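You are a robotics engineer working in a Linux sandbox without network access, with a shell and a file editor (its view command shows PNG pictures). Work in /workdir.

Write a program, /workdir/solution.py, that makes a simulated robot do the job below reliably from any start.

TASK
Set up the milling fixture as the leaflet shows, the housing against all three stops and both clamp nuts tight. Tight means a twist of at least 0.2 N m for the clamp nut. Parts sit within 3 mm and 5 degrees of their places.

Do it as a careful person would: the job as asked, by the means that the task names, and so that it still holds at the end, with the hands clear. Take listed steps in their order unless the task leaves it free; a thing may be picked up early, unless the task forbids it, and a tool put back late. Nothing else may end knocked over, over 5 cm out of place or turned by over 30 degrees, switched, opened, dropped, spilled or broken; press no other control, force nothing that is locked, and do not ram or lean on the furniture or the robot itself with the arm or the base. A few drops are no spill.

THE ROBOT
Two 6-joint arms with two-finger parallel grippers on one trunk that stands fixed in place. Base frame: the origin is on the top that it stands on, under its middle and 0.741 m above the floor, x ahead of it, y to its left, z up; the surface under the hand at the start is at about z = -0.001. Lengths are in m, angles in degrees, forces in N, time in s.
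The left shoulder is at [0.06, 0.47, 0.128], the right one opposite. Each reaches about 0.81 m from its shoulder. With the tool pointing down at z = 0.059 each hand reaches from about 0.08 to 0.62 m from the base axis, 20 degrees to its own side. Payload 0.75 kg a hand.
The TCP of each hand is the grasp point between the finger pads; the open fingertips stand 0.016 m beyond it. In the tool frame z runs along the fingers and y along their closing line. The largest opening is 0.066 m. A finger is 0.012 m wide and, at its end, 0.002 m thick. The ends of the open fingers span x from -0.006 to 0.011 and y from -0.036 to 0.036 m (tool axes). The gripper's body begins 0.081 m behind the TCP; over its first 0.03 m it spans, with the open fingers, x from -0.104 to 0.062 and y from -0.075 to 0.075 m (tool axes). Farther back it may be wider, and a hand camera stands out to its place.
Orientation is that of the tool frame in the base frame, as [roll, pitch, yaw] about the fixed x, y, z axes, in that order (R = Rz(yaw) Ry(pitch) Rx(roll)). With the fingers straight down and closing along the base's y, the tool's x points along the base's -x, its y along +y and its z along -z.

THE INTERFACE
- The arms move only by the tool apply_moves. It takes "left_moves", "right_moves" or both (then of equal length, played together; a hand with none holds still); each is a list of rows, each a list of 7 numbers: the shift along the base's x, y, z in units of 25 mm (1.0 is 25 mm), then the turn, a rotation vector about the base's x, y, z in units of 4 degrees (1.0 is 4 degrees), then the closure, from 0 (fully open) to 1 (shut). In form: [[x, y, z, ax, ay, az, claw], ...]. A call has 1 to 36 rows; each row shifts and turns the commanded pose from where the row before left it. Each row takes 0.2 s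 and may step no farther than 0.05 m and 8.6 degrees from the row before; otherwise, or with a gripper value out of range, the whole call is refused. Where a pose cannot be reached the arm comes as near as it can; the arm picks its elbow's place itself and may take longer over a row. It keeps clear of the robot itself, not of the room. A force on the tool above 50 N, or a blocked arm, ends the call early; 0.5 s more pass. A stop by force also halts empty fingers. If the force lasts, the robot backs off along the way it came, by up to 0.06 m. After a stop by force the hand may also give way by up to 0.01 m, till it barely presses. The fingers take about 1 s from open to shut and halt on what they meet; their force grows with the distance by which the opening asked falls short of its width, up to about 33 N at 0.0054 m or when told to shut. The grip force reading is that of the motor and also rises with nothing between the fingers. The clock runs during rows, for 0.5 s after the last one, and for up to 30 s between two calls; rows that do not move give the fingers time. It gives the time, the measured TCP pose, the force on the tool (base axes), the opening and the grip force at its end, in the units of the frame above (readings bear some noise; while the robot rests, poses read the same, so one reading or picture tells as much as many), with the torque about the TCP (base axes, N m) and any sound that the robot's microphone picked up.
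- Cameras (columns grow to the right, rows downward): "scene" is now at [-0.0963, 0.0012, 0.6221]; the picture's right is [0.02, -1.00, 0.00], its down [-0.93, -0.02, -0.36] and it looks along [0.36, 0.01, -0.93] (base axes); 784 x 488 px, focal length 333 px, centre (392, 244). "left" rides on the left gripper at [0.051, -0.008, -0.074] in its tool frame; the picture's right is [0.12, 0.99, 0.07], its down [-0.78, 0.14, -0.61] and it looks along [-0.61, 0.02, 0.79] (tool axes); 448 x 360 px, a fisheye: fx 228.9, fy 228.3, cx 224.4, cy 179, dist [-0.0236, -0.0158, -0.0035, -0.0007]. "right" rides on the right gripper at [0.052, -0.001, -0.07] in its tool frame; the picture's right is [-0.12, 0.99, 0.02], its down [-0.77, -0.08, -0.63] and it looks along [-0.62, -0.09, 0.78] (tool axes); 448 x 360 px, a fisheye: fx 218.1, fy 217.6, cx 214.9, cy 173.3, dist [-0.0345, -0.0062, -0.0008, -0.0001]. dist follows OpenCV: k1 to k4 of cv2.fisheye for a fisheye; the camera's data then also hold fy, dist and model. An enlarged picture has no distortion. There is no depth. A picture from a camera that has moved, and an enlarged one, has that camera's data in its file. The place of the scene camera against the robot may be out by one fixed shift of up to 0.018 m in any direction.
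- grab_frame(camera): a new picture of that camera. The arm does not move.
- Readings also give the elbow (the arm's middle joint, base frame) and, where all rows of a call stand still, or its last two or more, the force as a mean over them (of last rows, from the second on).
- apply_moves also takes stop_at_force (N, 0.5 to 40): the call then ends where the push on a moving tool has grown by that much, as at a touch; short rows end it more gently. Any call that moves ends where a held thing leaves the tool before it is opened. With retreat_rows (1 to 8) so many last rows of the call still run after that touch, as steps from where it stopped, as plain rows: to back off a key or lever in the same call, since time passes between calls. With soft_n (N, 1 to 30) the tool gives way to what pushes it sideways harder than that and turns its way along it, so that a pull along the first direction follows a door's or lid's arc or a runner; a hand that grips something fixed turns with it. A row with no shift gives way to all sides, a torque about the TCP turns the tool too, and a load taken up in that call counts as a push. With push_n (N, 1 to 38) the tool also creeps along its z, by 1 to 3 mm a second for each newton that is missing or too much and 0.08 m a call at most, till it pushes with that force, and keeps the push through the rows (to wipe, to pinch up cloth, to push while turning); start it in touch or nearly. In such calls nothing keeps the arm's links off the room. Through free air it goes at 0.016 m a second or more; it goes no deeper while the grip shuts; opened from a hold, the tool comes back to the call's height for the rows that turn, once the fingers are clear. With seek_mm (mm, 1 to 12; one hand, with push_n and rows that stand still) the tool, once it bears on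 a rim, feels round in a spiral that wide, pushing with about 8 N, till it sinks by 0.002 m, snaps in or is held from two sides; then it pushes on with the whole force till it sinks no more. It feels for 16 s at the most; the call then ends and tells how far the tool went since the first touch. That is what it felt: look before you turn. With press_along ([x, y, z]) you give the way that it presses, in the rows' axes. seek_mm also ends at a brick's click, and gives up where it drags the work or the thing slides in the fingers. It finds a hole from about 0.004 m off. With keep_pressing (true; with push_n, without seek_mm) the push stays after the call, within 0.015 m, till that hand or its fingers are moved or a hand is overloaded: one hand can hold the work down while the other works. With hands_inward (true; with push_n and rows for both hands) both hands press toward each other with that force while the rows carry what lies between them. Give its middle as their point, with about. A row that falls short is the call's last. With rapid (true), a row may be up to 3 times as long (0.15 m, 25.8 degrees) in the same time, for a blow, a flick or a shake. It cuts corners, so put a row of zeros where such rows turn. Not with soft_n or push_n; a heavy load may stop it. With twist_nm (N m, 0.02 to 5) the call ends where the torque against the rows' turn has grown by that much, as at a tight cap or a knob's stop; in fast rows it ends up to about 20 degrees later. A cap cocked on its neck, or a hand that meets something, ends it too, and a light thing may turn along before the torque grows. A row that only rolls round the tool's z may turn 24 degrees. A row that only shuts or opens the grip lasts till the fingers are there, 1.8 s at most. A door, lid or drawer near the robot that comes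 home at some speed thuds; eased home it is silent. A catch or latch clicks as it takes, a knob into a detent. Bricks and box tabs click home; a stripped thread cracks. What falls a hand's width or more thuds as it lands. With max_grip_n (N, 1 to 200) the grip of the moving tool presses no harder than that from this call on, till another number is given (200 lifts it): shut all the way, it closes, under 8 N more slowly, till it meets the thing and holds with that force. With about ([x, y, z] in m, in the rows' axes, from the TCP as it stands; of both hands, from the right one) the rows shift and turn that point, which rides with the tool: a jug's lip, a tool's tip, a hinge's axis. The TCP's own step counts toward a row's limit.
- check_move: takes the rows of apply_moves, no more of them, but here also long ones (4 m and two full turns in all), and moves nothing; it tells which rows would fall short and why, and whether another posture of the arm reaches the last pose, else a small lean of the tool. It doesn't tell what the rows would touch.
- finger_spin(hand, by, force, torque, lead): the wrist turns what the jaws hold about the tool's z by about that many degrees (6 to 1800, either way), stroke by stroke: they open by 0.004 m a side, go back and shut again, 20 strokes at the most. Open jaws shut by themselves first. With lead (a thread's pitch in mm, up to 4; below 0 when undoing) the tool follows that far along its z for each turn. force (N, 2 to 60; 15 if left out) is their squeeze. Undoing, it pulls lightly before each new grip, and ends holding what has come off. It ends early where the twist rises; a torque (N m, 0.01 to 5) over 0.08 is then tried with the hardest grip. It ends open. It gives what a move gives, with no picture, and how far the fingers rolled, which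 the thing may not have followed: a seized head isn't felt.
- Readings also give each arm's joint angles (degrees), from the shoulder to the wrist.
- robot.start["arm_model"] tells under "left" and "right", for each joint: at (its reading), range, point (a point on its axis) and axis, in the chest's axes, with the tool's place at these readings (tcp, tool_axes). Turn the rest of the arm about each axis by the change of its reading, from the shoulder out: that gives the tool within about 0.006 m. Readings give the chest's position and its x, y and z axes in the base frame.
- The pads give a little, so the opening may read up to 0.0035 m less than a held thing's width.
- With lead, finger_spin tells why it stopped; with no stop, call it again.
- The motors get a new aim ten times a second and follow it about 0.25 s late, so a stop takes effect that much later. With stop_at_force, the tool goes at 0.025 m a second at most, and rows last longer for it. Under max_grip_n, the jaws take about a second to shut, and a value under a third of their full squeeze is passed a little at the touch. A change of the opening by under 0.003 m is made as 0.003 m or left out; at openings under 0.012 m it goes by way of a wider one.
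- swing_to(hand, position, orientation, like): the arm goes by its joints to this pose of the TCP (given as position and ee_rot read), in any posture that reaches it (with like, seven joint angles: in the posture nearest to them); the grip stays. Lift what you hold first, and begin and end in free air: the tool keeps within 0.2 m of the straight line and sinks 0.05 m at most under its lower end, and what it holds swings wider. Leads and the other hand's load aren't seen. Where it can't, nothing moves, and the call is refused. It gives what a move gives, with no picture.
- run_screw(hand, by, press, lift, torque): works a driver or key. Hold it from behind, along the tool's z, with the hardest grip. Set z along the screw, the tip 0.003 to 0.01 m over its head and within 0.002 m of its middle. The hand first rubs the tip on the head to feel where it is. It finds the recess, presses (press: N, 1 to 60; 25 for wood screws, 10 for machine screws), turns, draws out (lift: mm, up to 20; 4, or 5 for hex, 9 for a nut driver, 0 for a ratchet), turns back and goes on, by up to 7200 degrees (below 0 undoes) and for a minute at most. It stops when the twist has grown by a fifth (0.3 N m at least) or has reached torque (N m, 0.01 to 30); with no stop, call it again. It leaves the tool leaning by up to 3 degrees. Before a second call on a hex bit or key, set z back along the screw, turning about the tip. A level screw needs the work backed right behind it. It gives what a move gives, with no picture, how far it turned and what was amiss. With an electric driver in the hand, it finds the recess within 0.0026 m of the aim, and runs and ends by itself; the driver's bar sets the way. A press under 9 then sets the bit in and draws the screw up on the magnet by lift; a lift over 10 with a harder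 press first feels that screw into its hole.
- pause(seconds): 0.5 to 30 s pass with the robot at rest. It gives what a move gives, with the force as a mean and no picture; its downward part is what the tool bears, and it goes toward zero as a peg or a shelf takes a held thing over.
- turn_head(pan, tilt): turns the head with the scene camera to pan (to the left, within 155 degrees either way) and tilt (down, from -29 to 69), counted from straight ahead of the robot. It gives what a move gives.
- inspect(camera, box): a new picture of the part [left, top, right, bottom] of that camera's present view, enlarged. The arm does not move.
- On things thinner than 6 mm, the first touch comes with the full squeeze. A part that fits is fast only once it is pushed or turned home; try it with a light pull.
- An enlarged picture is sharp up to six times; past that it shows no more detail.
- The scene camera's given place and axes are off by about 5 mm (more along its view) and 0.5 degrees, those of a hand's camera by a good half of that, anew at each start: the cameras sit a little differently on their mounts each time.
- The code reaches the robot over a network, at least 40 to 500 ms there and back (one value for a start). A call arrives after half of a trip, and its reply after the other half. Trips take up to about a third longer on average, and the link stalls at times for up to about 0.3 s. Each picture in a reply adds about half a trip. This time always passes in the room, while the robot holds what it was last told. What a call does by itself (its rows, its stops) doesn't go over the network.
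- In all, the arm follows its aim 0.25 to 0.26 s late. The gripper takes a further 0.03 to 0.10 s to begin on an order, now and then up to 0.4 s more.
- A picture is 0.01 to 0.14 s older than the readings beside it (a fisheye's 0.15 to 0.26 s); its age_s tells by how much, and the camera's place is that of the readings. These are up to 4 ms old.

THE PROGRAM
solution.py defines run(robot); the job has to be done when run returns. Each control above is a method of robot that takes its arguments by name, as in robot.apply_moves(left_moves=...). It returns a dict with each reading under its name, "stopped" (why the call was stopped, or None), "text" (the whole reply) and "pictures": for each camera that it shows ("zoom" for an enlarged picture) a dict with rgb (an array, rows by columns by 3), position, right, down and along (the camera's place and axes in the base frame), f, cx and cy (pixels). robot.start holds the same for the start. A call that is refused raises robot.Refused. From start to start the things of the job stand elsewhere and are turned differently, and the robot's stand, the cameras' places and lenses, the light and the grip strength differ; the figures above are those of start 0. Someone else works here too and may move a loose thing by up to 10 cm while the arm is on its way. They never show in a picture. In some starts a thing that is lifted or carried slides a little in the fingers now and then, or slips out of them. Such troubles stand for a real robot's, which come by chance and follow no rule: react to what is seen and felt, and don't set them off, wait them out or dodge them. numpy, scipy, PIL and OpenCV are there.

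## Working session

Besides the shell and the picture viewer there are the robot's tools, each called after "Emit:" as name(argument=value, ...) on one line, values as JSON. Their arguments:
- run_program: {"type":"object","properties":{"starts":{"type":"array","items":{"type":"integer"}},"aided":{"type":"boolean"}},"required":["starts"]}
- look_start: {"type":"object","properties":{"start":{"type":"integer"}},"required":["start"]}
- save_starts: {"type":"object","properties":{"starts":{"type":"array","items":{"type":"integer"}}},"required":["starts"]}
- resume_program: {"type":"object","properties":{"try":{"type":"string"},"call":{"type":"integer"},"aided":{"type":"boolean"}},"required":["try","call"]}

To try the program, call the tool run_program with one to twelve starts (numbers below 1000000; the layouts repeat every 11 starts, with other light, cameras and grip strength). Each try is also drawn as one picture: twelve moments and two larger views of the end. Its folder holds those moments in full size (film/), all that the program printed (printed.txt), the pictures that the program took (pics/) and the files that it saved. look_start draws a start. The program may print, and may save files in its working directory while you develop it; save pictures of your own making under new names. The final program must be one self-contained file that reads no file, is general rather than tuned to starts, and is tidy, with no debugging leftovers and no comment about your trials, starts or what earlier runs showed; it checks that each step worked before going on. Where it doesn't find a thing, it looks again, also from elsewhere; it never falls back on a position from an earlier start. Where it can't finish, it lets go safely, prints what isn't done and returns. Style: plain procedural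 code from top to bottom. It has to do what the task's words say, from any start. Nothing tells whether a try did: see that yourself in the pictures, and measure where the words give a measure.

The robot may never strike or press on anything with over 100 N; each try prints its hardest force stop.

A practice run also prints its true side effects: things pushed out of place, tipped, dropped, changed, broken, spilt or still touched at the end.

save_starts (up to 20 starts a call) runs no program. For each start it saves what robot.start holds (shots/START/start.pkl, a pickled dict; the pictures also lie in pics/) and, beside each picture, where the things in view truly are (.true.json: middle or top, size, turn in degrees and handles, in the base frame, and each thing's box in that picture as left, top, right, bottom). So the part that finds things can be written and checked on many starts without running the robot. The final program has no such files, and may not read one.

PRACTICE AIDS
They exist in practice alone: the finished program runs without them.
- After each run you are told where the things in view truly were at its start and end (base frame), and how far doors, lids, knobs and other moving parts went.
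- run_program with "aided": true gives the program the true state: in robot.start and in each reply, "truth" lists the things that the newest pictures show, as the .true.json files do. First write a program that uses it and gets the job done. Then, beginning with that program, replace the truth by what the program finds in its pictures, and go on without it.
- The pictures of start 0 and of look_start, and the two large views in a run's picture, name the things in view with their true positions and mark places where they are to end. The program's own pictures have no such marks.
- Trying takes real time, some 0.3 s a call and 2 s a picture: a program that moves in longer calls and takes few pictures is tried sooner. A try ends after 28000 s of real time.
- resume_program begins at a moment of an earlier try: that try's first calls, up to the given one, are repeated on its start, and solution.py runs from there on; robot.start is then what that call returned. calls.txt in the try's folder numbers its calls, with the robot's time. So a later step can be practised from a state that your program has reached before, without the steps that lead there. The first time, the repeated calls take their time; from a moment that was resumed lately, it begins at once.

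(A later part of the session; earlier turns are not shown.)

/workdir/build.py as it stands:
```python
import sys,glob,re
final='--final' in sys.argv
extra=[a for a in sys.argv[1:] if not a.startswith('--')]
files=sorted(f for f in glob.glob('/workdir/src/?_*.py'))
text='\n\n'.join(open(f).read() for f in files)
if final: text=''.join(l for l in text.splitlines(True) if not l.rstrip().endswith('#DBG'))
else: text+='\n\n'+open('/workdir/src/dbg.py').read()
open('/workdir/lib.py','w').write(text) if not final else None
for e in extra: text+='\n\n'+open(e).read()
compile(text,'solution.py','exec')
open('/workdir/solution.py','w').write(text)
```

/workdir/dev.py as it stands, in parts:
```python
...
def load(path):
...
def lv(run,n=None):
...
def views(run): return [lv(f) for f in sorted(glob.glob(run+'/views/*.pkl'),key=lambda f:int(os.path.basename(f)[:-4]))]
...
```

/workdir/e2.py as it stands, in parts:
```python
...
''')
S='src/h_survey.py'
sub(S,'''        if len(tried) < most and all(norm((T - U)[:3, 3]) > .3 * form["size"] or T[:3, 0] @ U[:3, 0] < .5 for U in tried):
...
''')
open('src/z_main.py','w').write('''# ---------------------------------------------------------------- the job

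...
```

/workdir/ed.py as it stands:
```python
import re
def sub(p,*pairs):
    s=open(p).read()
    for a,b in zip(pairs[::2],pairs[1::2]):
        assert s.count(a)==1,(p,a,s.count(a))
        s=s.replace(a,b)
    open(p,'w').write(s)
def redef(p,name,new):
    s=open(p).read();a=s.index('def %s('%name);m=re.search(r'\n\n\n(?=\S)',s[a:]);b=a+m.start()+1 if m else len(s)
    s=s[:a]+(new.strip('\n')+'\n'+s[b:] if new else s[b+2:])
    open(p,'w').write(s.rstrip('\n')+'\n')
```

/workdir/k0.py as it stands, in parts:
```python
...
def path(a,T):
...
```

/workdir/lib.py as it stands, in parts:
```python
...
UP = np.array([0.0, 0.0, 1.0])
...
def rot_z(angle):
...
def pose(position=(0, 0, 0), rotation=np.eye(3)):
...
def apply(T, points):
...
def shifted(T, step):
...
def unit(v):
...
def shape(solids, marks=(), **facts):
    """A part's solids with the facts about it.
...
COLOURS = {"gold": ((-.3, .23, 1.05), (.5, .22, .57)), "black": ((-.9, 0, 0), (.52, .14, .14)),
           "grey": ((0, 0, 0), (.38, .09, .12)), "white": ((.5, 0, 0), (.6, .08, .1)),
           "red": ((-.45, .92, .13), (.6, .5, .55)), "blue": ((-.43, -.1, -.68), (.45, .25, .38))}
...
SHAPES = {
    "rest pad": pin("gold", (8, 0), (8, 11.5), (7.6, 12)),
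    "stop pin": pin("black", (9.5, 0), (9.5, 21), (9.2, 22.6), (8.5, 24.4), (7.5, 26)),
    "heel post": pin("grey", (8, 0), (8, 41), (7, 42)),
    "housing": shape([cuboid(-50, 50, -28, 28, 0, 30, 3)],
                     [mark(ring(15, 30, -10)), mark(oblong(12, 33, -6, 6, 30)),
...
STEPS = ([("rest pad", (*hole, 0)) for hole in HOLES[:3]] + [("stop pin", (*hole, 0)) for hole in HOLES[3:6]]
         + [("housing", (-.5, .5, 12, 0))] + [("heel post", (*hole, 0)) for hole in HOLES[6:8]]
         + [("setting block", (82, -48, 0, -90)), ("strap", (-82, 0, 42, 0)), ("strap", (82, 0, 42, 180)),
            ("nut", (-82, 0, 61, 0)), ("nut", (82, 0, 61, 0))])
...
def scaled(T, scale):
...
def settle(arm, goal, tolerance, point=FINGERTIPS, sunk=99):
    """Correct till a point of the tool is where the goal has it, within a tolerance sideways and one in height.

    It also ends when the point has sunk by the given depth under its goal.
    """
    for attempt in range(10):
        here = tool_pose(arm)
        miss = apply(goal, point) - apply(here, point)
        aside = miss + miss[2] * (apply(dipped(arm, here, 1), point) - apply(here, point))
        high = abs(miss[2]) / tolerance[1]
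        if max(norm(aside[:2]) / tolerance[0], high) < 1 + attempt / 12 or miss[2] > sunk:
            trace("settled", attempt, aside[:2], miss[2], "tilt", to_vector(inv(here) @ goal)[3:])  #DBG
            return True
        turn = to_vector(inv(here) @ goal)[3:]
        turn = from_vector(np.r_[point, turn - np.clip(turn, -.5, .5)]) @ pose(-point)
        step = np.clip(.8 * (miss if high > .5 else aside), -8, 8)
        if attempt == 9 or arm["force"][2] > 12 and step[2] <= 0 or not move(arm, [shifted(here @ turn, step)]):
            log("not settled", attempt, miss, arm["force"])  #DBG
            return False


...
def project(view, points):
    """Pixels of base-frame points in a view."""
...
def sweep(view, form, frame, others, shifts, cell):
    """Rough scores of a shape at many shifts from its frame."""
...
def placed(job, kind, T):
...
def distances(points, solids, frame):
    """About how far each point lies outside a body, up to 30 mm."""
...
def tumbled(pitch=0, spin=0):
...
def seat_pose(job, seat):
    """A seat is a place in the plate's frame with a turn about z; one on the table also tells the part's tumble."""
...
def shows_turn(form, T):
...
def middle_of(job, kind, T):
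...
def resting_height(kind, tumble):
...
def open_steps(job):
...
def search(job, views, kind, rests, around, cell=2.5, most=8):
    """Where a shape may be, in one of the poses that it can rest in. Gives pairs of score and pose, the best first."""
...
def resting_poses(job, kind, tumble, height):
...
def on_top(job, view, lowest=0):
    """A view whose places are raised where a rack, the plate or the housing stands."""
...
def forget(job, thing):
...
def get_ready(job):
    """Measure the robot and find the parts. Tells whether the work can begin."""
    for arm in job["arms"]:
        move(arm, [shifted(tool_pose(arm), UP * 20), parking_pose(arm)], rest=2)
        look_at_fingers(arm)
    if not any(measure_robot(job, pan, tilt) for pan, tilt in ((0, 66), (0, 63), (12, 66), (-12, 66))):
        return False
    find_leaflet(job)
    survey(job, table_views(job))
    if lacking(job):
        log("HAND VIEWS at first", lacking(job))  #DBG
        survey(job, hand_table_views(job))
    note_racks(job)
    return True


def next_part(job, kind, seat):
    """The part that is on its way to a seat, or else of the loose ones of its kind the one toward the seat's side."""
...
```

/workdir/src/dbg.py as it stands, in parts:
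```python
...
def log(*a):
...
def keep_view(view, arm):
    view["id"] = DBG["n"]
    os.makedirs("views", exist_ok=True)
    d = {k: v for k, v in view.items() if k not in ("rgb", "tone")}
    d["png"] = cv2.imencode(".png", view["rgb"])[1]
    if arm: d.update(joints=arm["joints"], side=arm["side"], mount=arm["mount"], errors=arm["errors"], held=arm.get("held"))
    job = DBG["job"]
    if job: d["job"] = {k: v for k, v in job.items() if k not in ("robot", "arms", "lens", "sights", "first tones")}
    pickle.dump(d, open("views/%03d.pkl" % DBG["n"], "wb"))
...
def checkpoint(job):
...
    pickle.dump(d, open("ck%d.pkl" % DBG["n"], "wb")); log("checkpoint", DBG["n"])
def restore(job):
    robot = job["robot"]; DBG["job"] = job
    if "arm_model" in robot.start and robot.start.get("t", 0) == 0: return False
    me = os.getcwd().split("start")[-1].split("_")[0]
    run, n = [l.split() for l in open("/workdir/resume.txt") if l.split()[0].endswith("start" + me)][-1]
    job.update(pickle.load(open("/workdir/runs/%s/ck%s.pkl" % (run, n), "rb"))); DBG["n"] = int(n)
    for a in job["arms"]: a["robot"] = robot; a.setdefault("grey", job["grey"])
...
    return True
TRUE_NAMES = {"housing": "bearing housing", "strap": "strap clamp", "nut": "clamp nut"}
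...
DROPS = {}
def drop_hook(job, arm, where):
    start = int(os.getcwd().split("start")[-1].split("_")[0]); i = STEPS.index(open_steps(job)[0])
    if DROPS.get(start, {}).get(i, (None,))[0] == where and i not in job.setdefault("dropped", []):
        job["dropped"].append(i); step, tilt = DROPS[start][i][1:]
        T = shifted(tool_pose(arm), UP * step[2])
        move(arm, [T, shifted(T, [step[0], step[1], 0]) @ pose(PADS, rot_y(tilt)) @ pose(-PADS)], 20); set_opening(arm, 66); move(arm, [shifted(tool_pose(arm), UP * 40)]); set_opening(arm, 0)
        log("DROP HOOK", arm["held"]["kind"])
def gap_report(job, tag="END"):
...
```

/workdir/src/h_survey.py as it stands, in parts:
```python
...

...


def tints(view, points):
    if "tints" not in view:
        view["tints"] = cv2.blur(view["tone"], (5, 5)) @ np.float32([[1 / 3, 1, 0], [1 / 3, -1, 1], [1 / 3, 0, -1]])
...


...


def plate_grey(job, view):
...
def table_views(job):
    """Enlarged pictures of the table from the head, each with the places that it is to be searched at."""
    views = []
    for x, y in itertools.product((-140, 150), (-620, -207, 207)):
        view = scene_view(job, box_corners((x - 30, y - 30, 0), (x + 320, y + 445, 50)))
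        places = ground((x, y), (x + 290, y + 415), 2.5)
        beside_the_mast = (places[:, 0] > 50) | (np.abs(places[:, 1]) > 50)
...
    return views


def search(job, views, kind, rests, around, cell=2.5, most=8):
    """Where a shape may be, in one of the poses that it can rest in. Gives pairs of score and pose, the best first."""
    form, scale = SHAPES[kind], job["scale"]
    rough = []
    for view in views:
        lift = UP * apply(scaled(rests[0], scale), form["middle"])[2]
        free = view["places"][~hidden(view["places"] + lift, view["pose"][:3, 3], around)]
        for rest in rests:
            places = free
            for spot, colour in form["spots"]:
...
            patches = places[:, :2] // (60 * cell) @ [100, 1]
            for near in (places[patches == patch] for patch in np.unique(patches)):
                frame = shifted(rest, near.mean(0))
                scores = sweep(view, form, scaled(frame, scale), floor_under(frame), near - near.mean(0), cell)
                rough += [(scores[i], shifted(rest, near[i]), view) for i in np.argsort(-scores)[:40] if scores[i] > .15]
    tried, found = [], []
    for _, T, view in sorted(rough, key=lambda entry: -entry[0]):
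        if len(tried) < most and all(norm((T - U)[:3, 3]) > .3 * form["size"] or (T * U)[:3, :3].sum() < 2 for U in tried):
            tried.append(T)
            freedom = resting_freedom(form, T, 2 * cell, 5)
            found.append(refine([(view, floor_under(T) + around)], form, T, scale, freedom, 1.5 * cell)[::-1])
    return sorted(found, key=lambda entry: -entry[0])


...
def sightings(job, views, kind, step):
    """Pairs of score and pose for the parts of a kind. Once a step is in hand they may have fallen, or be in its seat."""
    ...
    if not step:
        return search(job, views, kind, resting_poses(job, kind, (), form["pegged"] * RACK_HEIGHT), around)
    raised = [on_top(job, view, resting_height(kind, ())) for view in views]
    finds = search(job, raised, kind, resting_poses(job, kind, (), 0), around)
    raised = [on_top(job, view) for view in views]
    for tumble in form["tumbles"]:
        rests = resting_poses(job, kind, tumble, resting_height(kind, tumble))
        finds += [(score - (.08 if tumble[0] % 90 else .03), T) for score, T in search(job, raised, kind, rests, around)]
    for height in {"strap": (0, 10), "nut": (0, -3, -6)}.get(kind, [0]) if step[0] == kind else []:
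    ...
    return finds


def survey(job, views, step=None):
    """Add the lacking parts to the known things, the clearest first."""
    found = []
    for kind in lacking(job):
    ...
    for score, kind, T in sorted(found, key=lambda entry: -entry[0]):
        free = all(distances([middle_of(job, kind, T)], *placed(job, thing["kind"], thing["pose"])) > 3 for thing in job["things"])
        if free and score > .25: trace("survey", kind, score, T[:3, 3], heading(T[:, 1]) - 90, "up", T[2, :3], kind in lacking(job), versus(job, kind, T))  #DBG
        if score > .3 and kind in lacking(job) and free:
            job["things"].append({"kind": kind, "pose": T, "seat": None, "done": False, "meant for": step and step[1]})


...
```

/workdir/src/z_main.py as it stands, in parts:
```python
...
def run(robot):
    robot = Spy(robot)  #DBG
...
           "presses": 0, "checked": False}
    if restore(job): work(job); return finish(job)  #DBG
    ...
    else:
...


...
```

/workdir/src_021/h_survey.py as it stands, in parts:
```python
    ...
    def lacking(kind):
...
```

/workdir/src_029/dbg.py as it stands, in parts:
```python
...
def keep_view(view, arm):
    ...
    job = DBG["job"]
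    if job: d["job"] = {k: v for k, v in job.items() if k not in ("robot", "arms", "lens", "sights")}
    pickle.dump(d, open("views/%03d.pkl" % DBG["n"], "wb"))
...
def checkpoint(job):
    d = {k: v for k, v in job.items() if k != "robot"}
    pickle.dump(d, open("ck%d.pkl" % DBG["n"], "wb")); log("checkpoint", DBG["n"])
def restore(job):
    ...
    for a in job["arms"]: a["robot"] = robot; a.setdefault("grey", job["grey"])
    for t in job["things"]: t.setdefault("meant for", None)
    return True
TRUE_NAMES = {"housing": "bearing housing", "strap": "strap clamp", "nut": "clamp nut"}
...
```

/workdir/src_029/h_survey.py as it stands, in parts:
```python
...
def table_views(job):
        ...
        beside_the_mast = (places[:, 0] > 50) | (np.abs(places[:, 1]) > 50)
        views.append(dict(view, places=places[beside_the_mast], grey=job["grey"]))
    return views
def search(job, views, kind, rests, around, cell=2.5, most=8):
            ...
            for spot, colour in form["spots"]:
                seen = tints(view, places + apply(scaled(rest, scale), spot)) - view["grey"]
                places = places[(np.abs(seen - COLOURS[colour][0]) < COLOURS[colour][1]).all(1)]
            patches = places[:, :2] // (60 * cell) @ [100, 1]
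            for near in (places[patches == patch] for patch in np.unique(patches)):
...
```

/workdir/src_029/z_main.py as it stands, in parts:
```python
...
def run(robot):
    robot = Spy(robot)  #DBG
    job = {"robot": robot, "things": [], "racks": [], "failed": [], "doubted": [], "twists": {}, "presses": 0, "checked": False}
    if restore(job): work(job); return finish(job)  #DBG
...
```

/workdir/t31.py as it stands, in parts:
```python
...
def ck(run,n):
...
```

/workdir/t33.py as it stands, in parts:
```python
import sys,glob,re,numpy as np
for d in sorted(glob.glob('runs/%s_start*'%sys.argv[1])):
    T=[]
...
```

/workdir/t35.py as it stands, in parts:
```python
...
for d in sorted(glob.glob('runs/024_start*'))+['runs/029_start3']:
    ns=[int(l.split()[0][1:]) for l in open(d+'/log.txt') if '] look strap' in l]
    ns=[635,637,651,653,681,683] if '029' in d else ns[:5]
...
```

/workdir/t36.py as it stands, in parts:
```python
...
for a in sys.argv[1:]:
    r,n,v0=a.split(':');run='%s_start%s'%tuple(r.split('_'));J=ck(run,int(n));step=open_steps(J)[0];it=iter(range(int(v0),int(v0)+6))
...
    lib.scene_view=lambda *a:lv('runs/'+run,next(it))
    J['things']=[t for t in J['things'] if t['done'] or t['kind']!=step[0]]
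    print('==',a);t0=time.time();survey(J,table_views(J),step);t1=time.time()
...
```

View /workdir/v/a.png

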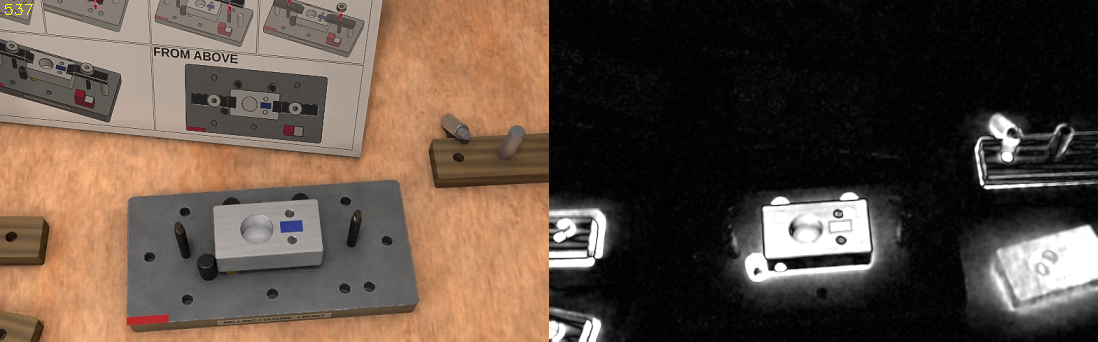

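```bash
cd /workdir && python3 - <<'E'
from ed import *
H='src/h_survey.py'
sub(H,'''        views.append(dict(view, places=places[beside_the_mast], grey=job["grey"]))''',
'''        change = np.abs(cv2.blur(view["tone"] - job["first tones"].setdefault((x, y), view["tone"]), (5, 5))).max(2)
        views.append(dict(view, places=places[beside_the_mast], grey=job["grey"], change=cv2.blur(change, (7, 7))))''',
'''                seen = tints(view, places + apply(scaled(rest, scale), spot)) - view["grey"]
                places = places[(np.abs(seen - COLOURS[colour][0]) < COLOURS[colour][1]).all(1)]
''','''                places = places[has_colour(view, places + apply(scaled(rest, scale), spot), colour)]
''')
redef(H,'tints','''
def pixel_index(view, points):
    return tuple(np.clip(project(view, points)[:, ::-1] + .5, 0, np.array(view["rgb"].shape[:2]) - 1).astype(int).T)


def tints(view, points):
    if "tints" not in view:
        view["tints"] = cv2.blur(view["tone"], (5, 5)) @ np.float32([[1 / 3, 1, 0], [1 / 3, -1, 1], [1 / 3, 0, -1]])
    return view["tints"][pixel_index(view, points)]


def has_colour(view, points, colour):
    """Which points show a colour. Where the picture has changed a part may lie that mirrors other things than before."""
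    middle, spread = COLOURS[colour]
    changed = view["change"][pixel_index(view, points)] > .12 if "change" in view else 0
    return (np.abs(tints(view, points) - view["grey"] - middle) / spread).max(1) < 1 + 1.2 * changed
''')
sub('src/z_main.py','''    job = {"robot": robot, "things": [], "racks": [], "failed": [], "doubted": [], "twists": {}, "presses": 0, "checked": False}''',
'''    job = {"robot": robot, "things": [], "racks": [], "failed": [], "doubted": [], "first tones": {}, "twists": {},
           "presses": 0, "checked": False}''')
sub('src/dbg.py','("robot", "arms", "lens", "sights")','("robot", "arms", "lens", "sights", "first tones")',
'''    d = {k: v for k, v in job.items() if k != "robot"}
''','''    d = {k: v for k, v in job.items() if k not in ("robot", "first tones")}
    if not os.path.exists("tones.pkl"): pickle.dump({k: v.astype("f2") for k, v in job["first tones"].items()}, open("tones.pkl", "wb"))
''','''    for t in job["things"]: t.setdefault("meant for", None)
''','''    if os.path.exists("/workdir/runs/%s/tones.pkl" % run): job["first tones"] = pickle.load(open("/workdir/runs/%s/tones.pkl" % run, "rb"))
''')
sub('t36.py',"    lib.scene_view=lambda *a:lv('runs/'+run,next(it))\n","""    n0=min(int(os.path.basename(f)[2:-4]) for f in glob.glob('runs/'+run+'/ck*'));it0=iter(range(n0-5,n0+1));J['first tones']={}
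    lib.scene_view=lambda *a:lv('runs/'+run,next(it0));table_views(J)
    lib.scene_view=lambda *a:lv('runs/'+run,next(it))
""")
E
python3 build.py; cat > f.sh <<'E'
sed -E 's/([0-9]\.[0-9]{2})[0-9]+/\1/g' | tr -s ' ' | awk '/^survey/{if(++c>3)next} /^==/{c=0} 1' | cut -c1-${1:-150}
E
python3 t36.py 029_0:538:533 029_1:449:444 029_4:513:508 029_5:666:661 2>&1 | bash f.sh; df -h /workdir | tail -1
```

```text
== 029_0:538:533
survey heel post 0.57 [ 308.02 -232.95 18.03] 0.0 up [0. 0. 1.] True 
survey heel post 0.41 [ 328.24 -244.28 27.63] -207.08 up [-0.86 0.07 0.5 ] True 
survey heel post 0.38 [ 342.24 -252.21 8.53] -209.41 up [-0.88 -0. 0.48] False 
plan heel post [ 328. -244. 28.] up [-0.9 0.1 0.5] -> [-118. 0. 0. 0.] ('right', 5) lean 36 span 15 cost 6.96 [ 60. 19. 108. -31. 57. -80.] [ 74. 45. 
times 20.15 0.82
== 029_1:449:444
survey setting block 0.51 [443.18 -51.68 20.09] -234.25 up [-0. 0. -1.] True 
survey setting block 0.38 [ 353.93 -136.33 12.08] 88.49 up [0. 0. 1.] False 
survey setting block 0.36 [295.78 180.82 12.08] -82.54 up [0. 0. 1.] False 
plan setting block [443. -52. 20.] up [-0. 0. -1.] -> [231. -59. -2. 270. 90. 90.] ('right', 83) lean 144 span 22 cost 59.79 [ 49. 41. 85. -21. 23. -1
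plan setting block [ 156. -194. 12.] up [-0. 1. 0.] -> [ 213. -104. -9. 0. 0. 0.] ('right', 45) lean 45 span 22 cost 42.86 [102. 19. 128. -53. 59. 138
plan setting block [ 108. -182. 5.] up [0. 0. 1.] -> [ 82 -48 0 -90] ('right', 9) lean 12 span 41 cost 6.08 [ 76. 8. 127. 13. 37. -28.] [82. 33. 87. -
times 35.60 40.71
== 029_4:513:508
survey setting block 0.45 [ 228.41 -184.97 10.17] -10.98 up [-1. -0. 0.] True 
survey setting block 0.34 [ 292.45 -129.47 18.78] 89.65 up [0. 0. 1.] False 
survey setting block 0.34 [ 300.88 -129.44 18.78] -89.14 up [0. 0. 1.] False 
plan setting block [ 228. -185. 10.] up [-1. -0. 0.] -> [284. 9. -9. 0. 0. 0.] ('right', 9) lean 54 span 37 cost 45.81 [40. 35. 97. 30. 74. 36.] [ 69.
plan setting block [ 216. -242. 12.] up [0. 0. 1.] -> [ 82 -48 0 -90] ('right', 9) lean 12 span 37 cost 4.57 [ 50. 5. 129. 14. 38. -51.] [ 82. 32. 89.
times 32.40 21.42
== 029_5:666:661
survey housing 0.72 [207.29 -28.5 30.15] -96.99 up [0. 0. 1.] True 
survey housing 0.26 [ 168.94 -130.18 18.18] -6.93 up [0. 0. 1.] False 
times 3.08 8.10e-06
/dev/vda        252G  7.5G   74G  10% /
```

```bash
cd /workdir && cat > t37.py <<'E'
from t31 import *
run='029_start0';J=ck(run,538);s=J['scale'];form=SHAPES['heel post']
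n0=min(int(os.path.basename(f)[2:-4]) for f in glob.glob('runs/'+run+'/ck*'));it=iter([*range(n0-5,n0+1),*range(533,539)]);J['first tones']={}
lib.scene_view=lambda *a:lv('runs/'+run,next(it));table_views(J);V=table_views(J);v=on_top(J,V[4])
near=v['places'][norm(v['places'][:,:2]-[330.7,-189.5],axis=1)<4];print(near)
for p in (118,126,140):
  for yaw in (7.5,15):
    rest=pose(rotation=rot_z(yaw))@resting_poses(J,'heel post',(p,0),resting_height('heel post',(p,0)))[0]
    n=near*[1,1,0];print(p,yaw,sweep(v,form,scaled(shifted(rest,n[0]),s),[],n-n[0],2.5).max())
E
python3 t37.py
```

```text
[[ 327.5  -189.5    19.23]
 [ 330.   -192.     19.23]
 [ 330.   -189.5    19.23]
 [ 330.   -187.     19.23]
 [ 332.5  -192.      0.  ]
 [ 332.5  -189.5     0.  ]
 [ 332.5  -187.      0.  ]]
118 7.5 0.503194
118 15 0.48048195
126 7.5 0.54160327
126 15 0.53004116
140 7.5 0.35087696
140 15 0.27323505
```

```bash
cd /workdir && python3 - <<'E'
from ed import *
H='src/h_survey.py'
redef(H,'resting_poses','''
def resting_poses(job, kind, tumble=(), height=0):
    """A part turned all round at a height over the table or, if it has tumbled, with its lowest spot on the table."""
    corners = SHAPES[kind]["corners"] @ tumbled(*tumble).T
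    origin = -corners[corners[:, 2] < corners[:, 2].min() + .1].mean(0) if tumble else UP * height
    T = pose(UP * job["table"] + origin * job["scale"], tumbled(*tumble))
    return [pose(rotation=rot_z(yaw)) @ T for yaw in np.arange(0, 360, 7.5 if shows_turn(SHAPES[kind], T) else 360)]
''')
sub(H,'resting_poses(job, kind, (), 0)','resting_poses(job, kind)','resting_poses(job, kind, (), form','resting_poses(job, kind, height=form',
'''        rests = resting_poses(job, kind, tumble, resting_height(kind, tumble))
''','''        rests = resting_poses(job, kind, tumble)
''','''        free = all(distances([middle_of(job, kind, T)], *placed(job, thing["kind"], thing["pose"])) > 3 for thing in job["things"])
''','''        middle = middle_of(job, kind, T)
        in_line = middle + np.outer(np.arange(-24, 25, 4), unit(job["camera"][:3, 3] - middle))
        free = all(distances(in_line if thing["kind"] == kind else [middle], *placed(job, thing["kind"], thing["pose"])).min() > 2
                   for thing in job["things"])
''')
sub('t36.py',"step=open_steps(J)[0]","step=open_steps(J)[0] if n!='666' else STEPS[-2]")
E
python3 build.py; python3 t36.py 029_0:538:533 029_5:666:661 2>&1 | bash f.sh
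```

```text
== 029_0:538:533
survey heel post 0.57 [ 308.02 -232.95 18.03] 0.0 up [0. 0. 1.] True 
survey heel post 0.57 [ 330.96 -189.62 24.14] 13.35 up [-0.81 -0.03 -0.59] True 
survey heel post 0.38 [ 342.46 -252.13 8.33] -207.09 up [-0.88 0.06 0.48] False 
plan heel post [ 331. -190. 24.] up [-0.8 -0. -0.6] -> [254. -65. -14. 180. 90. 0.] ('right', 15) lean 108 span 15 cost 33.66 [36. 39. 83. 17. 69. 18.
plan heel post [ 156. -242. 6.] up [-1. 0. 0.] -> [-118. 0. 0. 0.] ('left', 10) lean 54 span 15 cost 16.96 [-82. 66. 38. -2. 39. 11.] [-43. 27. 114. -
times 15.87 22.66
== 029_5:666:661
survey nut 0.64 [ 58.87 222.22 -3.9 ] 0.0 up [0. 0. 1.] True 
survey nut 0.41 [205.79 39.3 32.14] -91.26 up [-1. -0. 0.] True 
survey nut 0.41 [277.15 55.98 33.14] 0.0 up [-0. 0. -1.] False 
NO PLAN nut 0 7 [205.79 39.3 32.14] up [-1. -0. 0.]
times 4.97 0.27
```

```bash
cd /workdir && python3 - <<'E'
from ed import *
H='src/h_survey.py'
sub(H,'''        middle = middle_of(job, kind, T)
        in_line = middle + np.outer(np.arange(-24, 25, 4), unit(job["camera"][:3, 3] - middle))
        free = all(distances(in_line if thing["kind"] == kind else [middle], *placed(job, thing["kind"], thing["pose"])).min() > 2
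                   for thing in job["things"])
        if free and score > .25''','''        if stands_alone(job, kind, T) and score > .27''','kind in lacking(job) and free:','kind in lacking(job) and stands_alone(job, kind, T):',
'''def survey(''','''def stands_alone(job, kind, T):
    """Whether a part at T neither cuts into a known thing nor is one of its own kind seen at a wrong height."""
    middle = middle_of(job, kind, T)
    inside = middle + .7 * (np.r_[apply(T, SHAPES[kind]["corners"] * job["scale"]), [middle]] - middle)
    in_line = np.r_[inside, middle + np.outer(np.arange(-32, 33, 4), unit(job["camera"][:3, 3] - middle))]
    return all(distances(in_line if thing["kind"] == kind else inside, *placed(job, thing["kind"], thing["pose"])).min() > 0
               for thing in job["things"])


def survey(''')
E
cat > x9.py <<'E'
for _s in range(400):
    _r=np.random.default_rng(_s+500)
    DROPS[_s]={i:((1,(*_r.uniform(-25,25,2),60),0) if _r.random()<.15 and i!=6 else (0,(*_r.uniform(-20,20,2),_r.uniform(40,110)),_r.uniform(-10,10))) for i in range(14)}
def tighten(job, nut, carry):
    return True
_work = work
def work(job):
    for _ in range(3):
        _work(job)
        if not open_steps(job): return
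        kind, seat = open_steps(job)[0]; log("GAVE UP", kind)
        if kind in ("housing", "strap") or any(a["held"] for a in job["arms"]): return
        if kind not in lacking(job): forget(job, next_part(job, kind, seat))
        job["things"].append({"kind": kind, "pose": seat_pose(job, seat), "seat": seat, "done": True, "meant for": seat})
E
python3 build.py x9.py
```

```text
(no output)
```

Emit:
run_program(starts=[6,7,8,9,10,4], aided=true)

```text
start 6: the program ran to its end; ended at 3924 s after 1942 calls; force stops 0; side effects: fixture stop was dropped, not set down; fixture heel was dropped, not set down; fixture strap was dropped, not set down; fixture heel was dropped, not set down; picture: runs/030_start6/film.png
truly, at the start (base frame, m): fixture plate middle [0.209, -0.04, 0.045], turned -84.0 degrees; rest pad middle [0.148, 0.27, 0.02], turned -76.0 degrees; rest pad middle [0.181, 0.228, 0.02], turned 142.0 degrees; rest pad middle [0.213, 0.186, 0.02], turned 120.0 degrees; stop pin middle [0.317, 0.28, 0.028], turned -25.0 degrees; stop pin middle [0.322, 0.227, 0.028], turned 53.0 degrees; stop pin middle [0.327, 0.174, 0.028], turned 173.0 degrees; heel post middle [0.381, -0.225, 0.036], turned 82.0 degrees; heel post middle [0.387, -0.278, 0.036], turned 54.0 degrees; setting block middle [0.395, -0.353, 0.029], turned 96.0 degrees; bearing housing middle [0.305, -0.32, 0.015], turned -78.0 degrees; strap clamp middle [0.189, -0.3, 0.006], turned -103.0 degrees; strap clamp middle [0.212, -0.42, 0.006], turned -29.0 degrees; clamp nut middle [0.036, 0.19, 0.007], turned -98.0 degrees; clamp nut middle [0.071, 0.116, 0.007], turned -106.0 degrees; stop block middle [0.322, 0.227, 0.01], turned -85.0 degrees
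truly, at the end (base frame, m): fixture plate middle [0.209, -0.04, 0.045], turned -84.0 degrees; rest pad middle [0.224, 0.003, 0.022], turned -102.0 degrees; rest pad middle [0.186, -0.002, 0.022], turned -42.0 degrees; rest pad middle [0.213, -0.08, 0.022], turned -39.0 degrees; stop pin middle [0.182, 0.024, 0.036], turned -50.0 degrees; stop pin middle [0.246, 0.0, 0.03], turned -79.0 degrees; stop pin middle [0.253, -0.072, 0.03], turned 152.0 degrees; heel post middle [0.369, -0.216, 0.05], turned 81.0 degrees; heel post middle [0.222, -0.165, 0.038], turned 129.0 degrees; setting block middle [0.388, -0.336, 0.043], turned 99.0 degrees; bearing housing middle [0.21, -0.037, 0.052], turned -84.0 degrees; strap clamp middle [0.2, 0.048, 0.072], turned -84.0 degrees; strap clamp middle [0.218, -0.128, 0.073], turned 95.0 degrees; clamp nut middle [0.2, 0.047, 0.096], turned 129.0 degrees; clamp nut middle [0.218, -0.127, 0.096], turned 36.0 degrees; heel block middle [0.383, -0.302, 0.01], turned -82.0 degrees

start 7: the program ran to its end; ended at 3008 s after 1808 calls; force stops 0; side effects: fixture stop was dropped, not set down; picture: runs/030_start7/film.png
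truly, at the start (base frame, m): fixture plate middle [0.193, -0.095, 0.035], turned -90.0 degrees; rest pad middle [0.342, 0.198, 0.013], turned -14.0 degrees; rest pad middle [0.178, 0.245, 0.013], turned 45.0 degrees; rest pad middle [0.195, 0.2, 0.013], turned 0.0 degrees; stop pin middle [0.359, 0.153, 0.02], turned -19.0 degrees; stop pin middle [0.323, -0.364, 0.02], turned 107.0 degrees; stop pin middle [0.161, 0.29, 0.02], turned 120.0 degrees; heel post middle [0.325, 0.243, 0.028], turned -64.0 degrees; heel post middle [0.317, -0.411, 0.028], turned 65.0 degrees; setting block middle [0.308, -0.478, 0.021], turned 82.0 degrees; bearing housing middle [0.143, -0.316, 0.009], turned -63.0 degrees; strap clamp middle [-0.005, -0.21, 0.0], turned -63.0 degrees; strap clamp middle [0.185, -0.518, 0.0], turned -85.0 degrees; clamp nut middle [0.052, 0.187, 0.002], turned -54.0 degrees; clamp nut middle [0.116, 0.099, 0.002], turned -62.0 degrees; heel block middle [0.315, -0.431, 0.004], turned -98.0 degrees
truly, at the end (base frame, m): fixture plate middle [0.193, -0.095, 0.035], turned -90.0 degrees; rest pad middle [0.331, 0.204, 0.026], turned -26.0 degrees; rest pad middle [0.175, -0.058, 0.015], turned 12.0 degrees; stop pin middle [0.23, -0.063, 0.022], turned 78.0 degrees; stop pin middle [0.314, -0.329, 0.012], turned -149.0 degrees; stop pin middle [0.173, -0.037, 0.022], turned -98.0 degrees; heel post middle [0.324, 0.244, 0.028], turned -64.0 degrees; heel post middle [0.316, -0.412, 0.028], turned 65.0 degrees; setting block middle [0.308, -0.479, 0.021], turned 83.0 degrees; bearing housing middle [0.194, -0.096, 0.037], turned -90.0 degrees; strap clamp middle [-0.005, -0.21, 0.0], turned -63.0 degrees; strap clamp middle [0.228, -0.586, 0.0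], turned -87.0 degrees; clamp nut middle [0.052, 0.187, 0.002], turned -54.0 degrees; clamp nut middle [0.116, 0.099, 0.002], turned -62.0 degrees; heel block middle [0.314, -0.431, 0.004], turned -97.0 degrees; pad block middle [0.175, 0.249, 0.004], turned -70.0 degrees
Not done: the housing at (-0, 0) mm on the plate.
Not done: the heel post at (-118, 0) mm on the plate.
Not done: the heel post at (118, 0) mm on the plate.
Not done: the setting block at (82, -48) mm on the plate.
Not done: the strap at (-82, 0) mm on the plate.
Not done: the strap at (82, 0) mm on the plate.
Not done: the nut at (-82, 0) mm on the plate.
Not done: the nut at (82, 0) mm on the plate.

start 8: the program ran to its end; ended at 1809 s after 973 calls; force stops 0; side effects: none; picture: runs/030_start8/film.png
truly, at the start (base frame, m): fixture plate middle [0.199, 0.017, 0.036], turned -89.0 degrees; rest pad middle [0.169, 0.354, 0.011], turned -8.0 degrees; rest pad middle [0.171, 0.301, 0.011], turned -26.0 degrees; rest pad middle [0.173, 0.248, 0.011], turned -5.0 degrees; stop pin middle [0.297, 0.394, 0.019], turned -50.0 degrees; stop pin middle [0.284, 0.343, 0.019], turned -175.0 degrees; stop pin middle [0.271, 0.291, 0.019], turned -60.0 degrees; heel post middle [0.324, -0.201, 0.027], turned -71.0 degrees; heel post middle [0.324, -0.254, 0.027], turned -36.0 degrees; setting block middle [0.325, -0.328, 0.02], turned 91.0 degrees; bearing housing middle [0.18, -0.214, 0.007], turned -121.0 degrees; strap clamp middle [0.018, -0.157, -0.003], turned -98.0 degrees; strap clamp middle [0.112, -0.313, -0.003], turned -119.0 degrees; clamp nut middle [0.018, 0.167, -0.001], turned -59.0 degrees; clamp nut middle [0.075, 0.173, -0.001], turned -82.0 degrees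; leaflet middle [0.518, 0.058, 0.122], turned -86.0 degrees
truly, at the end (base frame, m): fixture plate middle [0.199, 0.017, 0.036], turned -89.0 degrees; rest pad middle [0.244, 0.358, -0.001], turned -151.0 degrees; rest pad middle [0.217, 0.058, 0.014], turned -140.0 degrees; rest pad middle [0.179, 0.058, 0.014], turned -66.0 degrees; stop pin middle [0.176, 0.081, 0.021], turned 60.0 degrees; stop pin middle [0.266, 0.364, 0.033], turned -174.0 degrees; stop pin middle [0.24, -0.018, 0.021], turned -99.0 degrees; heel post middle [0.324, -0.201, 0.027], turned -71.0 degrees; heel post middle [0.324, -0.254, 0.027], turned -36.0 degrees; setting block middle [0.325, -0.328, 0.02], turned 91.0 degrees; bearing housing middle [0.2, 0.017, 0.038], turned -89.0 degrees; strap clamp middle [0.018, -0.157, -0.003], turned -98.0 degrees; strap clamp middle [0.112, -0.313, -0.003], turned -119.0 degrees; clamp nut middle [0.018, 0.167, -0.001], turned -59.0 degrees; clamp nut middle [0.075, 0.173, -0.001], turned -82.0 degrees; stop block middle [0.281, 0.344, 0.001], turned -103.0 degrees
Not done: the housing at (-0, 0) mm on the plate.
Not done: the heel post at (-118, 0) mm on the plate.
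Not done: the heel post at (118, 0) mm on the plate.
Not done: the setting block at (82, -48) mm on the plate.
Not done: the strap at (-82, 0) mm on the plate.
Not done: the strap at (82, 0) mm on the plate.
Not done: the nut at (-82, 0) mm on the plate.
Not done: the nut at (82, 0) mm on the plate.

start 9: the program ran to its end; ended at 3525 s after 2642 calls; force stops 0; side effects: fixture gauge was dropped, not set down; picture: runs/030_start9/film.png
truly, at the start (base frame, m): fixture plate middle [0.145, -0.011, 0.034], turned -82.0 degrees; rest pad middle [0.306, -0.136, 0.013], turned -110.0 degrees; rest pad middle [0.066, 0.305, 0.013], turned -172.0 degrees; rest pad middle [0.219, 0.295, 0.013], turned -59.0 degrees; stop pin middle [0.078, 0.213, 0.019], turned 15.0 degrees; stop pin middle [0.194, 0.256, 0.019], turned -73.0 degrees; stop pin middle [0.072, 0.259, 0.019], turned 145.0 degrees; heel post middle [0.169, 0.217, 0.027], turned -9.0 degrees; heel post middle [0.31, -0.182, 0.027], turned 5.0 degrees; setting block middle [0.316, -0.247, 0.02], turned 95.0 degrees; bearing housing middle [0.199, -0.308, 0.008], turned -72.0 degrees; strap clamp middle [0.1, -0.275, 0.0], turned -60.0 degrees; strap clamp middle [0.0, -0.312, 0.0], turned -72.0 degrees; clamp nut middle [-0.074, 0.098, 0.002], turned -72.0 degrees; clamp nut middle [0.065, 0.137, 0.002], turned -125.0 degrees; leaflet middle [0.451, -0.016, 0.136], turned -85.0 degrees
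truly, at the end (base frame, m): 
Not done: the strap at (-82, 0) mm on the plate.
Not done: the strap at (82, 0) mm on the plate.
Not done: the nut at (-82, 0) mm on the plate.
Not done: the nut at (82, 0) mm on the plate.

start 10: the program ran to its end; ended at 2921 s after 1218 calls; force stops 0; side effects: fixture pad was dropped, not set down; picture: runs/030_start10/film.png
truly, at the start (base frame, m): fixture plate middle [0.186, 0.007, 0.038], turned -84.0 degrees; rest pad middle [0.199, 0.319, 0.014], turned 22.0 degrees; rest pad middle [0.204, 0.266, 0.014], turned -56.0 degrees; rest pad middle [0.208, 0.213, 0.014], turned -10.0 degrees; stop pin middle [0.303, 0.255, 0.021], turned -115.0 degrees; stop pin middle [0.308, 0.202, 0.021], turned -76.0 degrees; stop pin middle [0.313, 0.149, 0.021], turned -87.0 degrees; heel post middle [0.35, -0.209, 0.03], turned -38.0 degrees; heel post middle [0.354, -0.262, 0.03], turned -29.0 degrees; setting block middle [0.36, -0.337, 0.022], turned 95.0 degrees; bearing housing middle [0.264, -0.282, 0.009], turned -100.0 degrees; strap clamp middle [0.02, -0.241, -0.001], turned -103.0 degrees; strap clamp middle [0.251, -0.404, -0.001], turned -89.0 degrees; clamp nut middle [0.07, 0.271, 0.001], turned -93.0 degrees; clamp nut middle [-0.041, 0.179, 0.001], turned -99.0 degrees; leaflet middle [0.505, -0.001, 0.117], turned -86.0 degrees
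truly, at the end (base frame, m): fixture plate middle [0.186, 0.007, 0.038], turned -84.0 degrees; rest pad middle [0.191, -0.034, 0.016], turned 44.0 degrees; rest pad middle [0.201, 0.049, 0.016], turned 158.0 degrees; rest pad middle [0.193, 0.217, 0.023], turned 24.0 degrees; stop pin middle [0.237, 0.299, 0.003], turned -163.0 degrees; stop pin middle [0.223, 0.047, 0.023], turned -178.0 degrees; stop pin middle [0.231, -0.025, 0.023], turned 17.0 degrees; heel post middle [0.35, -0.209, 0.03], turned -38.0 degrees; heel post middle [0.354, -0.262, 0.03], turned -29.0 degrees; setting block middle [0.36, -0.337, 0.022], turned 95.0 degrees; bearing housing middle [0.156, 0.005, 0.038], turned -97.0 degrees; strap clamp middle [0.02, -0.241, -0.001], turned -103.0 degrees; strap clamp middle [0.251, -0.404, -0.001], turned -89.0 degrees; clamp nut middle [0.07, 0.271, 0.001], turned -93.0 degrees; clamp nut middle [-0.041, 0.179, 0.001], turned -99.0 degrees; heel block middle [0.356, -0.284, 0.004], turned -85.0 degrees
Not done: the housing at (-0, 0) mm on the plate.
Not done: the heel post at (-118, 0) mm on the plate.
Not done: the heel post at (118, 0) mm on the plate.
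Not done: the setting block at (82, -48) mm on the plate.
Not done: the strap at (-82, 0) mm on the plate.
Not done: the strap at (82, 0) mm on the plate.
Not done: the nut at (-82, 0) mm on the plate.
Not done: the nut at (82, 0) mm on the plate.

start 4: the program ran to its end; ended at 2316 s after 1396 calls; force stops 6, the hardest at 60 N; side effects: none; picture: runs/030_start4/film.png
truly, at the start (base frame, m): fixture plate middle [0.201, 0.024, 0.039], turned -89.0 degrees; rest pad middle [0.166, 0.323, 0.017], turned 16.0 degrees; rest pad middle [0.169, 0.277, 0.017], turned -39.0 degrees; rest pad middle [0.172, 0.23, 0.017], turned 39.0 degrees; stop pin middle [0.306, -0.14, 0.024], turned -2.0 degrees; stop pin middle [0.306, -0.186, 0.024], turned -20.0 degrees; stop pin middle [0.302, 0.335, 0.024], turned 51.0 degrees; heel post middle [0.301, 0.242, 0.031], turned 88.0 degrees; heel post middle [0.302, 0.288, 0.031], turned 37.0 degrees; setting block middle [0.307, -0.252, 0.025], turned 90.0 degrees; bearing housing middle [0.186, -0.242, 0.013], turned -59.0 degrees; strap clamp middle [0.009, -0.196, 0.005], turned -84.0 degrees; strap clamp middle [0.085, -0.224, 0.005], turned -98.0 degrees; clamp nut middle [0.033, 0.267, 0.006], turned -80.0 degrees; clamp nut middle [0.027, 0.173, 0.006], turned -53.0 degrees; leaflet middle [0.493, 0.078, 0.133], turned -96.0 degrees
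truly, at the end (base frame, m): fixture plate middle [0.201, 0.024, 0.039], turned -89.0 degrees; rest pad middle [0.227, 0.379, 0.011], turned 89.0 degrees; rest pad middle [0.154, 0.094, 0.025], turned 178.0 degrees; rest pad middle [0.217, 0.06, 0.019], turned 56.0 degrees; stop pin middle [0.236, 0.057, 0.026], turned 147.0 degrees; stop pin middle [0.237, -0.007, 0.026], turned 158.0 degrees; stop pin middle [0.18, 0.08, 0.026], turned -11.0 degrees; heel post middle [0.304, 0.243, 0.031], turned 90.0 degrees; heel post middle [0.303, 0.289, 0.031], turned 39.0 degrees; setting block middle [0.306, -0.254, 0.025], turned 91.0 degrees; bearing housing middle [0.202, 0.023, 0.04], turned -89.0 degrees; strap clamp middle [0.009, -0.196, 0.005], turned -84.0 degrees; strap clamp middle [0.085, -0.224, 0.005], turned -98.0 degrees; clamp nut middle [0.033, 0.267, 0.006], turned -80.0 degrees; clamp nut middle [0.027, 0.173, 0.006], turned -53.0 degrees; stop block middle [0.303, 0.289, 0.008], turned -89.0 degrees
Not done: the housing at (-0, 0) mm on the plate.
Not done: the heel post at (-118, 0) mm on the plate.
Not done: the heel post at (118, 0) mm on the plate.
Not done: the setting block at (82, -48) mm on the plate.
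Not done: the strap at (-82, 0) mm on the plate.
Not done: the strap at (82, 0) mm on the plate.
Not done: the nut at (-82, 0) mm on the plate.
Not done: the nut at (82, 0) mm on the plate.
```

```bash
cd /workdir && cat > t38.py <<'E'
# per-drop summary: t38.py RUN
import sys,glob,re
for d in sorted(glob.glob('runs/%s_start*'%sys.argv[1])):
    out=''
    for l in open(d+'/log.txt'):
        l=re.sub(r'\s+',' ',l)
        if 'DROP HOOK' in l or 'left the tool' in l: out+='\n%s %s %s:'%(d.split('start')[1],l.split()[0][1:],l.split('HOOK')[1][:6] if 'HOOK' in l else 'SLIP');first=True
        elif not out: continue
        elif '] plan ' in l: out+=' P%s'%re.search(r'up \[.* (\S+?) ?\]',l.split('->')[0]).group(1)
        elif 'NO PLAN' in l: out+=' NP%s'%re.search(r'PLAN \D+(\d+)',l).group(1)
        elif '] look ' in l and float(re.search(r'look \D+([\d.]+)',l).group(1))<=.35: out+=' blind'
        else:
            for k,v in (('TROUBLE','!'),('HAND VIEWS','H'),('MISSED','m'),('TWIN','tw'),('STOP','S'),('SWUNG','sw'),('GAVE UP',' GAVEUP'),('not settled','ns')):
                if k in l: out+=v
    print('\n'.join(x[:150] for x in out.split('\n')),end='')
E
python3 t38.py 030
```

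```text
10 91  rest :! P0.! P0.! NP0! P0.! P0.! P0.! P0.! NP0! P0.! P0.! P0. GAVEUP P1.
10 372  rest :! P1. P1.
10 428  stop :! P1. blind! P1. blind! NP0! P0. P1.
10 538  stop :! P1.! P1.! P1.sw P1. blind! P0.6swm P1.
10 725  stop :! NP0! P0. blind! P-0.5 blind! NP0!H P0. blind! P-0.8 blind!H P0. blind! P0. blind!H P0. blind!H P0. blind!H P0. blind! GAVEUP P1.
10 991  housi:! P1. blind! P1. blind! P1. blind! P1. blind! P1. blind!H!H!H GAVEUP
4 95  rest :!H P1. P1.
4 171  rest :!H P0.5! P0.5!H P1. blind!H P0.5 blind!H P1. blind!H NP96! P-0.8 blind!H P0.5 blind!H P1. blind!H P1. blind!H NP96!H GAVEUP!H!H!H GAVEUP 
4 645  stop :! P0. blind! P0. blind! P1. blind! P0.ns! P0. P1.
4 778  stop :! P0. P1.
4 839  stop :! P1.swm blind! P0.5 blindswnsmswnsmSswnsmSswSnsmSSnsmSSnsmS! P0.4nsmSnsSmnsmnsmSSnsmSSnsm! P0.4mswSnsmSSnsmSSnsmSSnsmSSnsmS! P0.3swSSnsm
4 1223  housi:! P1. blind! P1. blind! P1. blind! P1. blind!H!H!H GAVEUP
6 91  rest :! P0. blind! P1. P0. blind! P0.
6 179  rest :! P0. P0. P1.
6 267  rest :! P0. P1.
6 331  stop :! NP0! P0.! P-0.! P-0.! P-0.! NP0! P0.! P0.! P0. P0. P1.
6 597  stop :! P1. P1.
6 632  stop :! P1.sw P1.
6 698  housi:! P1. P1.
6 764  heel :! NP0! P1. blind! NP0! P1. blind! NP0! P0.5 blind! NP0! P0.4 blind! NP0! P0.5 blind! NP0!H GAVEUP P1.
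6 921  heel :! P1. P1.
6 979  setti:! P1. blind! P1. blind! P1. blind! P1. blind! P1. blind! P1. blind!H P1. blind!H!H GAVEUP P1.
6 1171  strap:! P1. P1.
6 1237  strap:! P1.tw! P1. P1. P1. P1. P1.
6 1362  nut :! P1. P1. P1. P1. P1.
6 1499  nut :! P1. P1. P1. P1.tw! P-1. blindtw! P1. blindtw! P-1.tw! P1. blind! P1. blind! P-1. blind! P0.sw P1.
7 95  rest :! P0. P1.
7 162  rest :! P-0.9 blind! P0.! P0.! P0. P0. P1.
7 331  rest :! P1.mmmmmm! P1.swmmmmmm!S P1. blind! P1. blind! P1. blind! P1. blind! NP0! P0.5 blind! P1.mnsmmmmm! P1.mmmnsmmm!S P1. blind! GAVEUP P1.
7 851  stop :! P1. blind! P1. blind! P1. blind! P1.sw P1.
7 966  stop :! NP0! NP0! P0.4 blind! NP0! P0. blind! P0. blind blind!H P1. blind! NP0! P-0.8 blind!H P-0.6 blind!H P1. blind!H GAVEUP P1.
7 1202  stop :! P1.swswmmmmmm! P1.mmmmmm!S P1. blind! P1.! P1.swswmmm! P0. P0. P1.
7 1604  housi:! P1.
7 1630 SLIP:! P1. blind! P1. blind blind! P1. blind! P1. blind!H!H!H GAVEUP
8 94  rest :! P0.sw P1.
8 153  rest :! NP0! NP0! NP0! P-0.8 blind!H P1.! P-0.8 blind!H!H!H GAVEUP P1.
8 363  stop :! P1. blind! P1. blind! P1.! P1.! P1. blind! P1. blind! P0. blind! P-1. blind! P1. blind! P0. blind! P0.5 blind! GAVEUP P1.
8 576  stop :! P0.! P0.! P0. P0. P1.
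8 721  stop :! P-0.5 P0. P1.
8 812  housi:! P1. blind! P1. blind! P1. blind!H!H!H GAVEUP
9 90  rest :! P0. P1.
9 153  rest :! P1.swmmmmmm! P1.mnsmmmmm!S P1.swmmmmmm! P1.nsmmmmmnsm!S P0. P0.m P1.ns! P1.
9 696  rest :! P0. P0. P1.
9 786  stop :! P1.swswmmmmmm! P1.m P1.
9 952  stop :! P1.! P1.! P1.swswmnsmmmmm! P1.mmmmmm!S P1. blind! P1.sw blind! P0. P1.
9 1314  stop :! P0.5! P0. P1.
9 1402  housi:! P1. blind! P1. P1.
9 1493  heel :! P1.swswm blind! P0.5 blind! P-0.8 P0. P1.
9 1659  heel :! P0. P0.m P1.
9 1766  setti:! P1. blind! P1. blind! P1. blind! P1. blind! P0. blind!H NP0! P1. blind!H! GAVEUP P1.
9 1928  strap:! P1.tw! P1.mmmmmnsm! P1.nsmmmmmm! P1.mmnsmmmm! P1.swnsmmnsmmmm! P1.nsmmmmmm! P1.mmmmmm! P1.tw! P1.tw! P1. blind! NP0! GAVEUP
```

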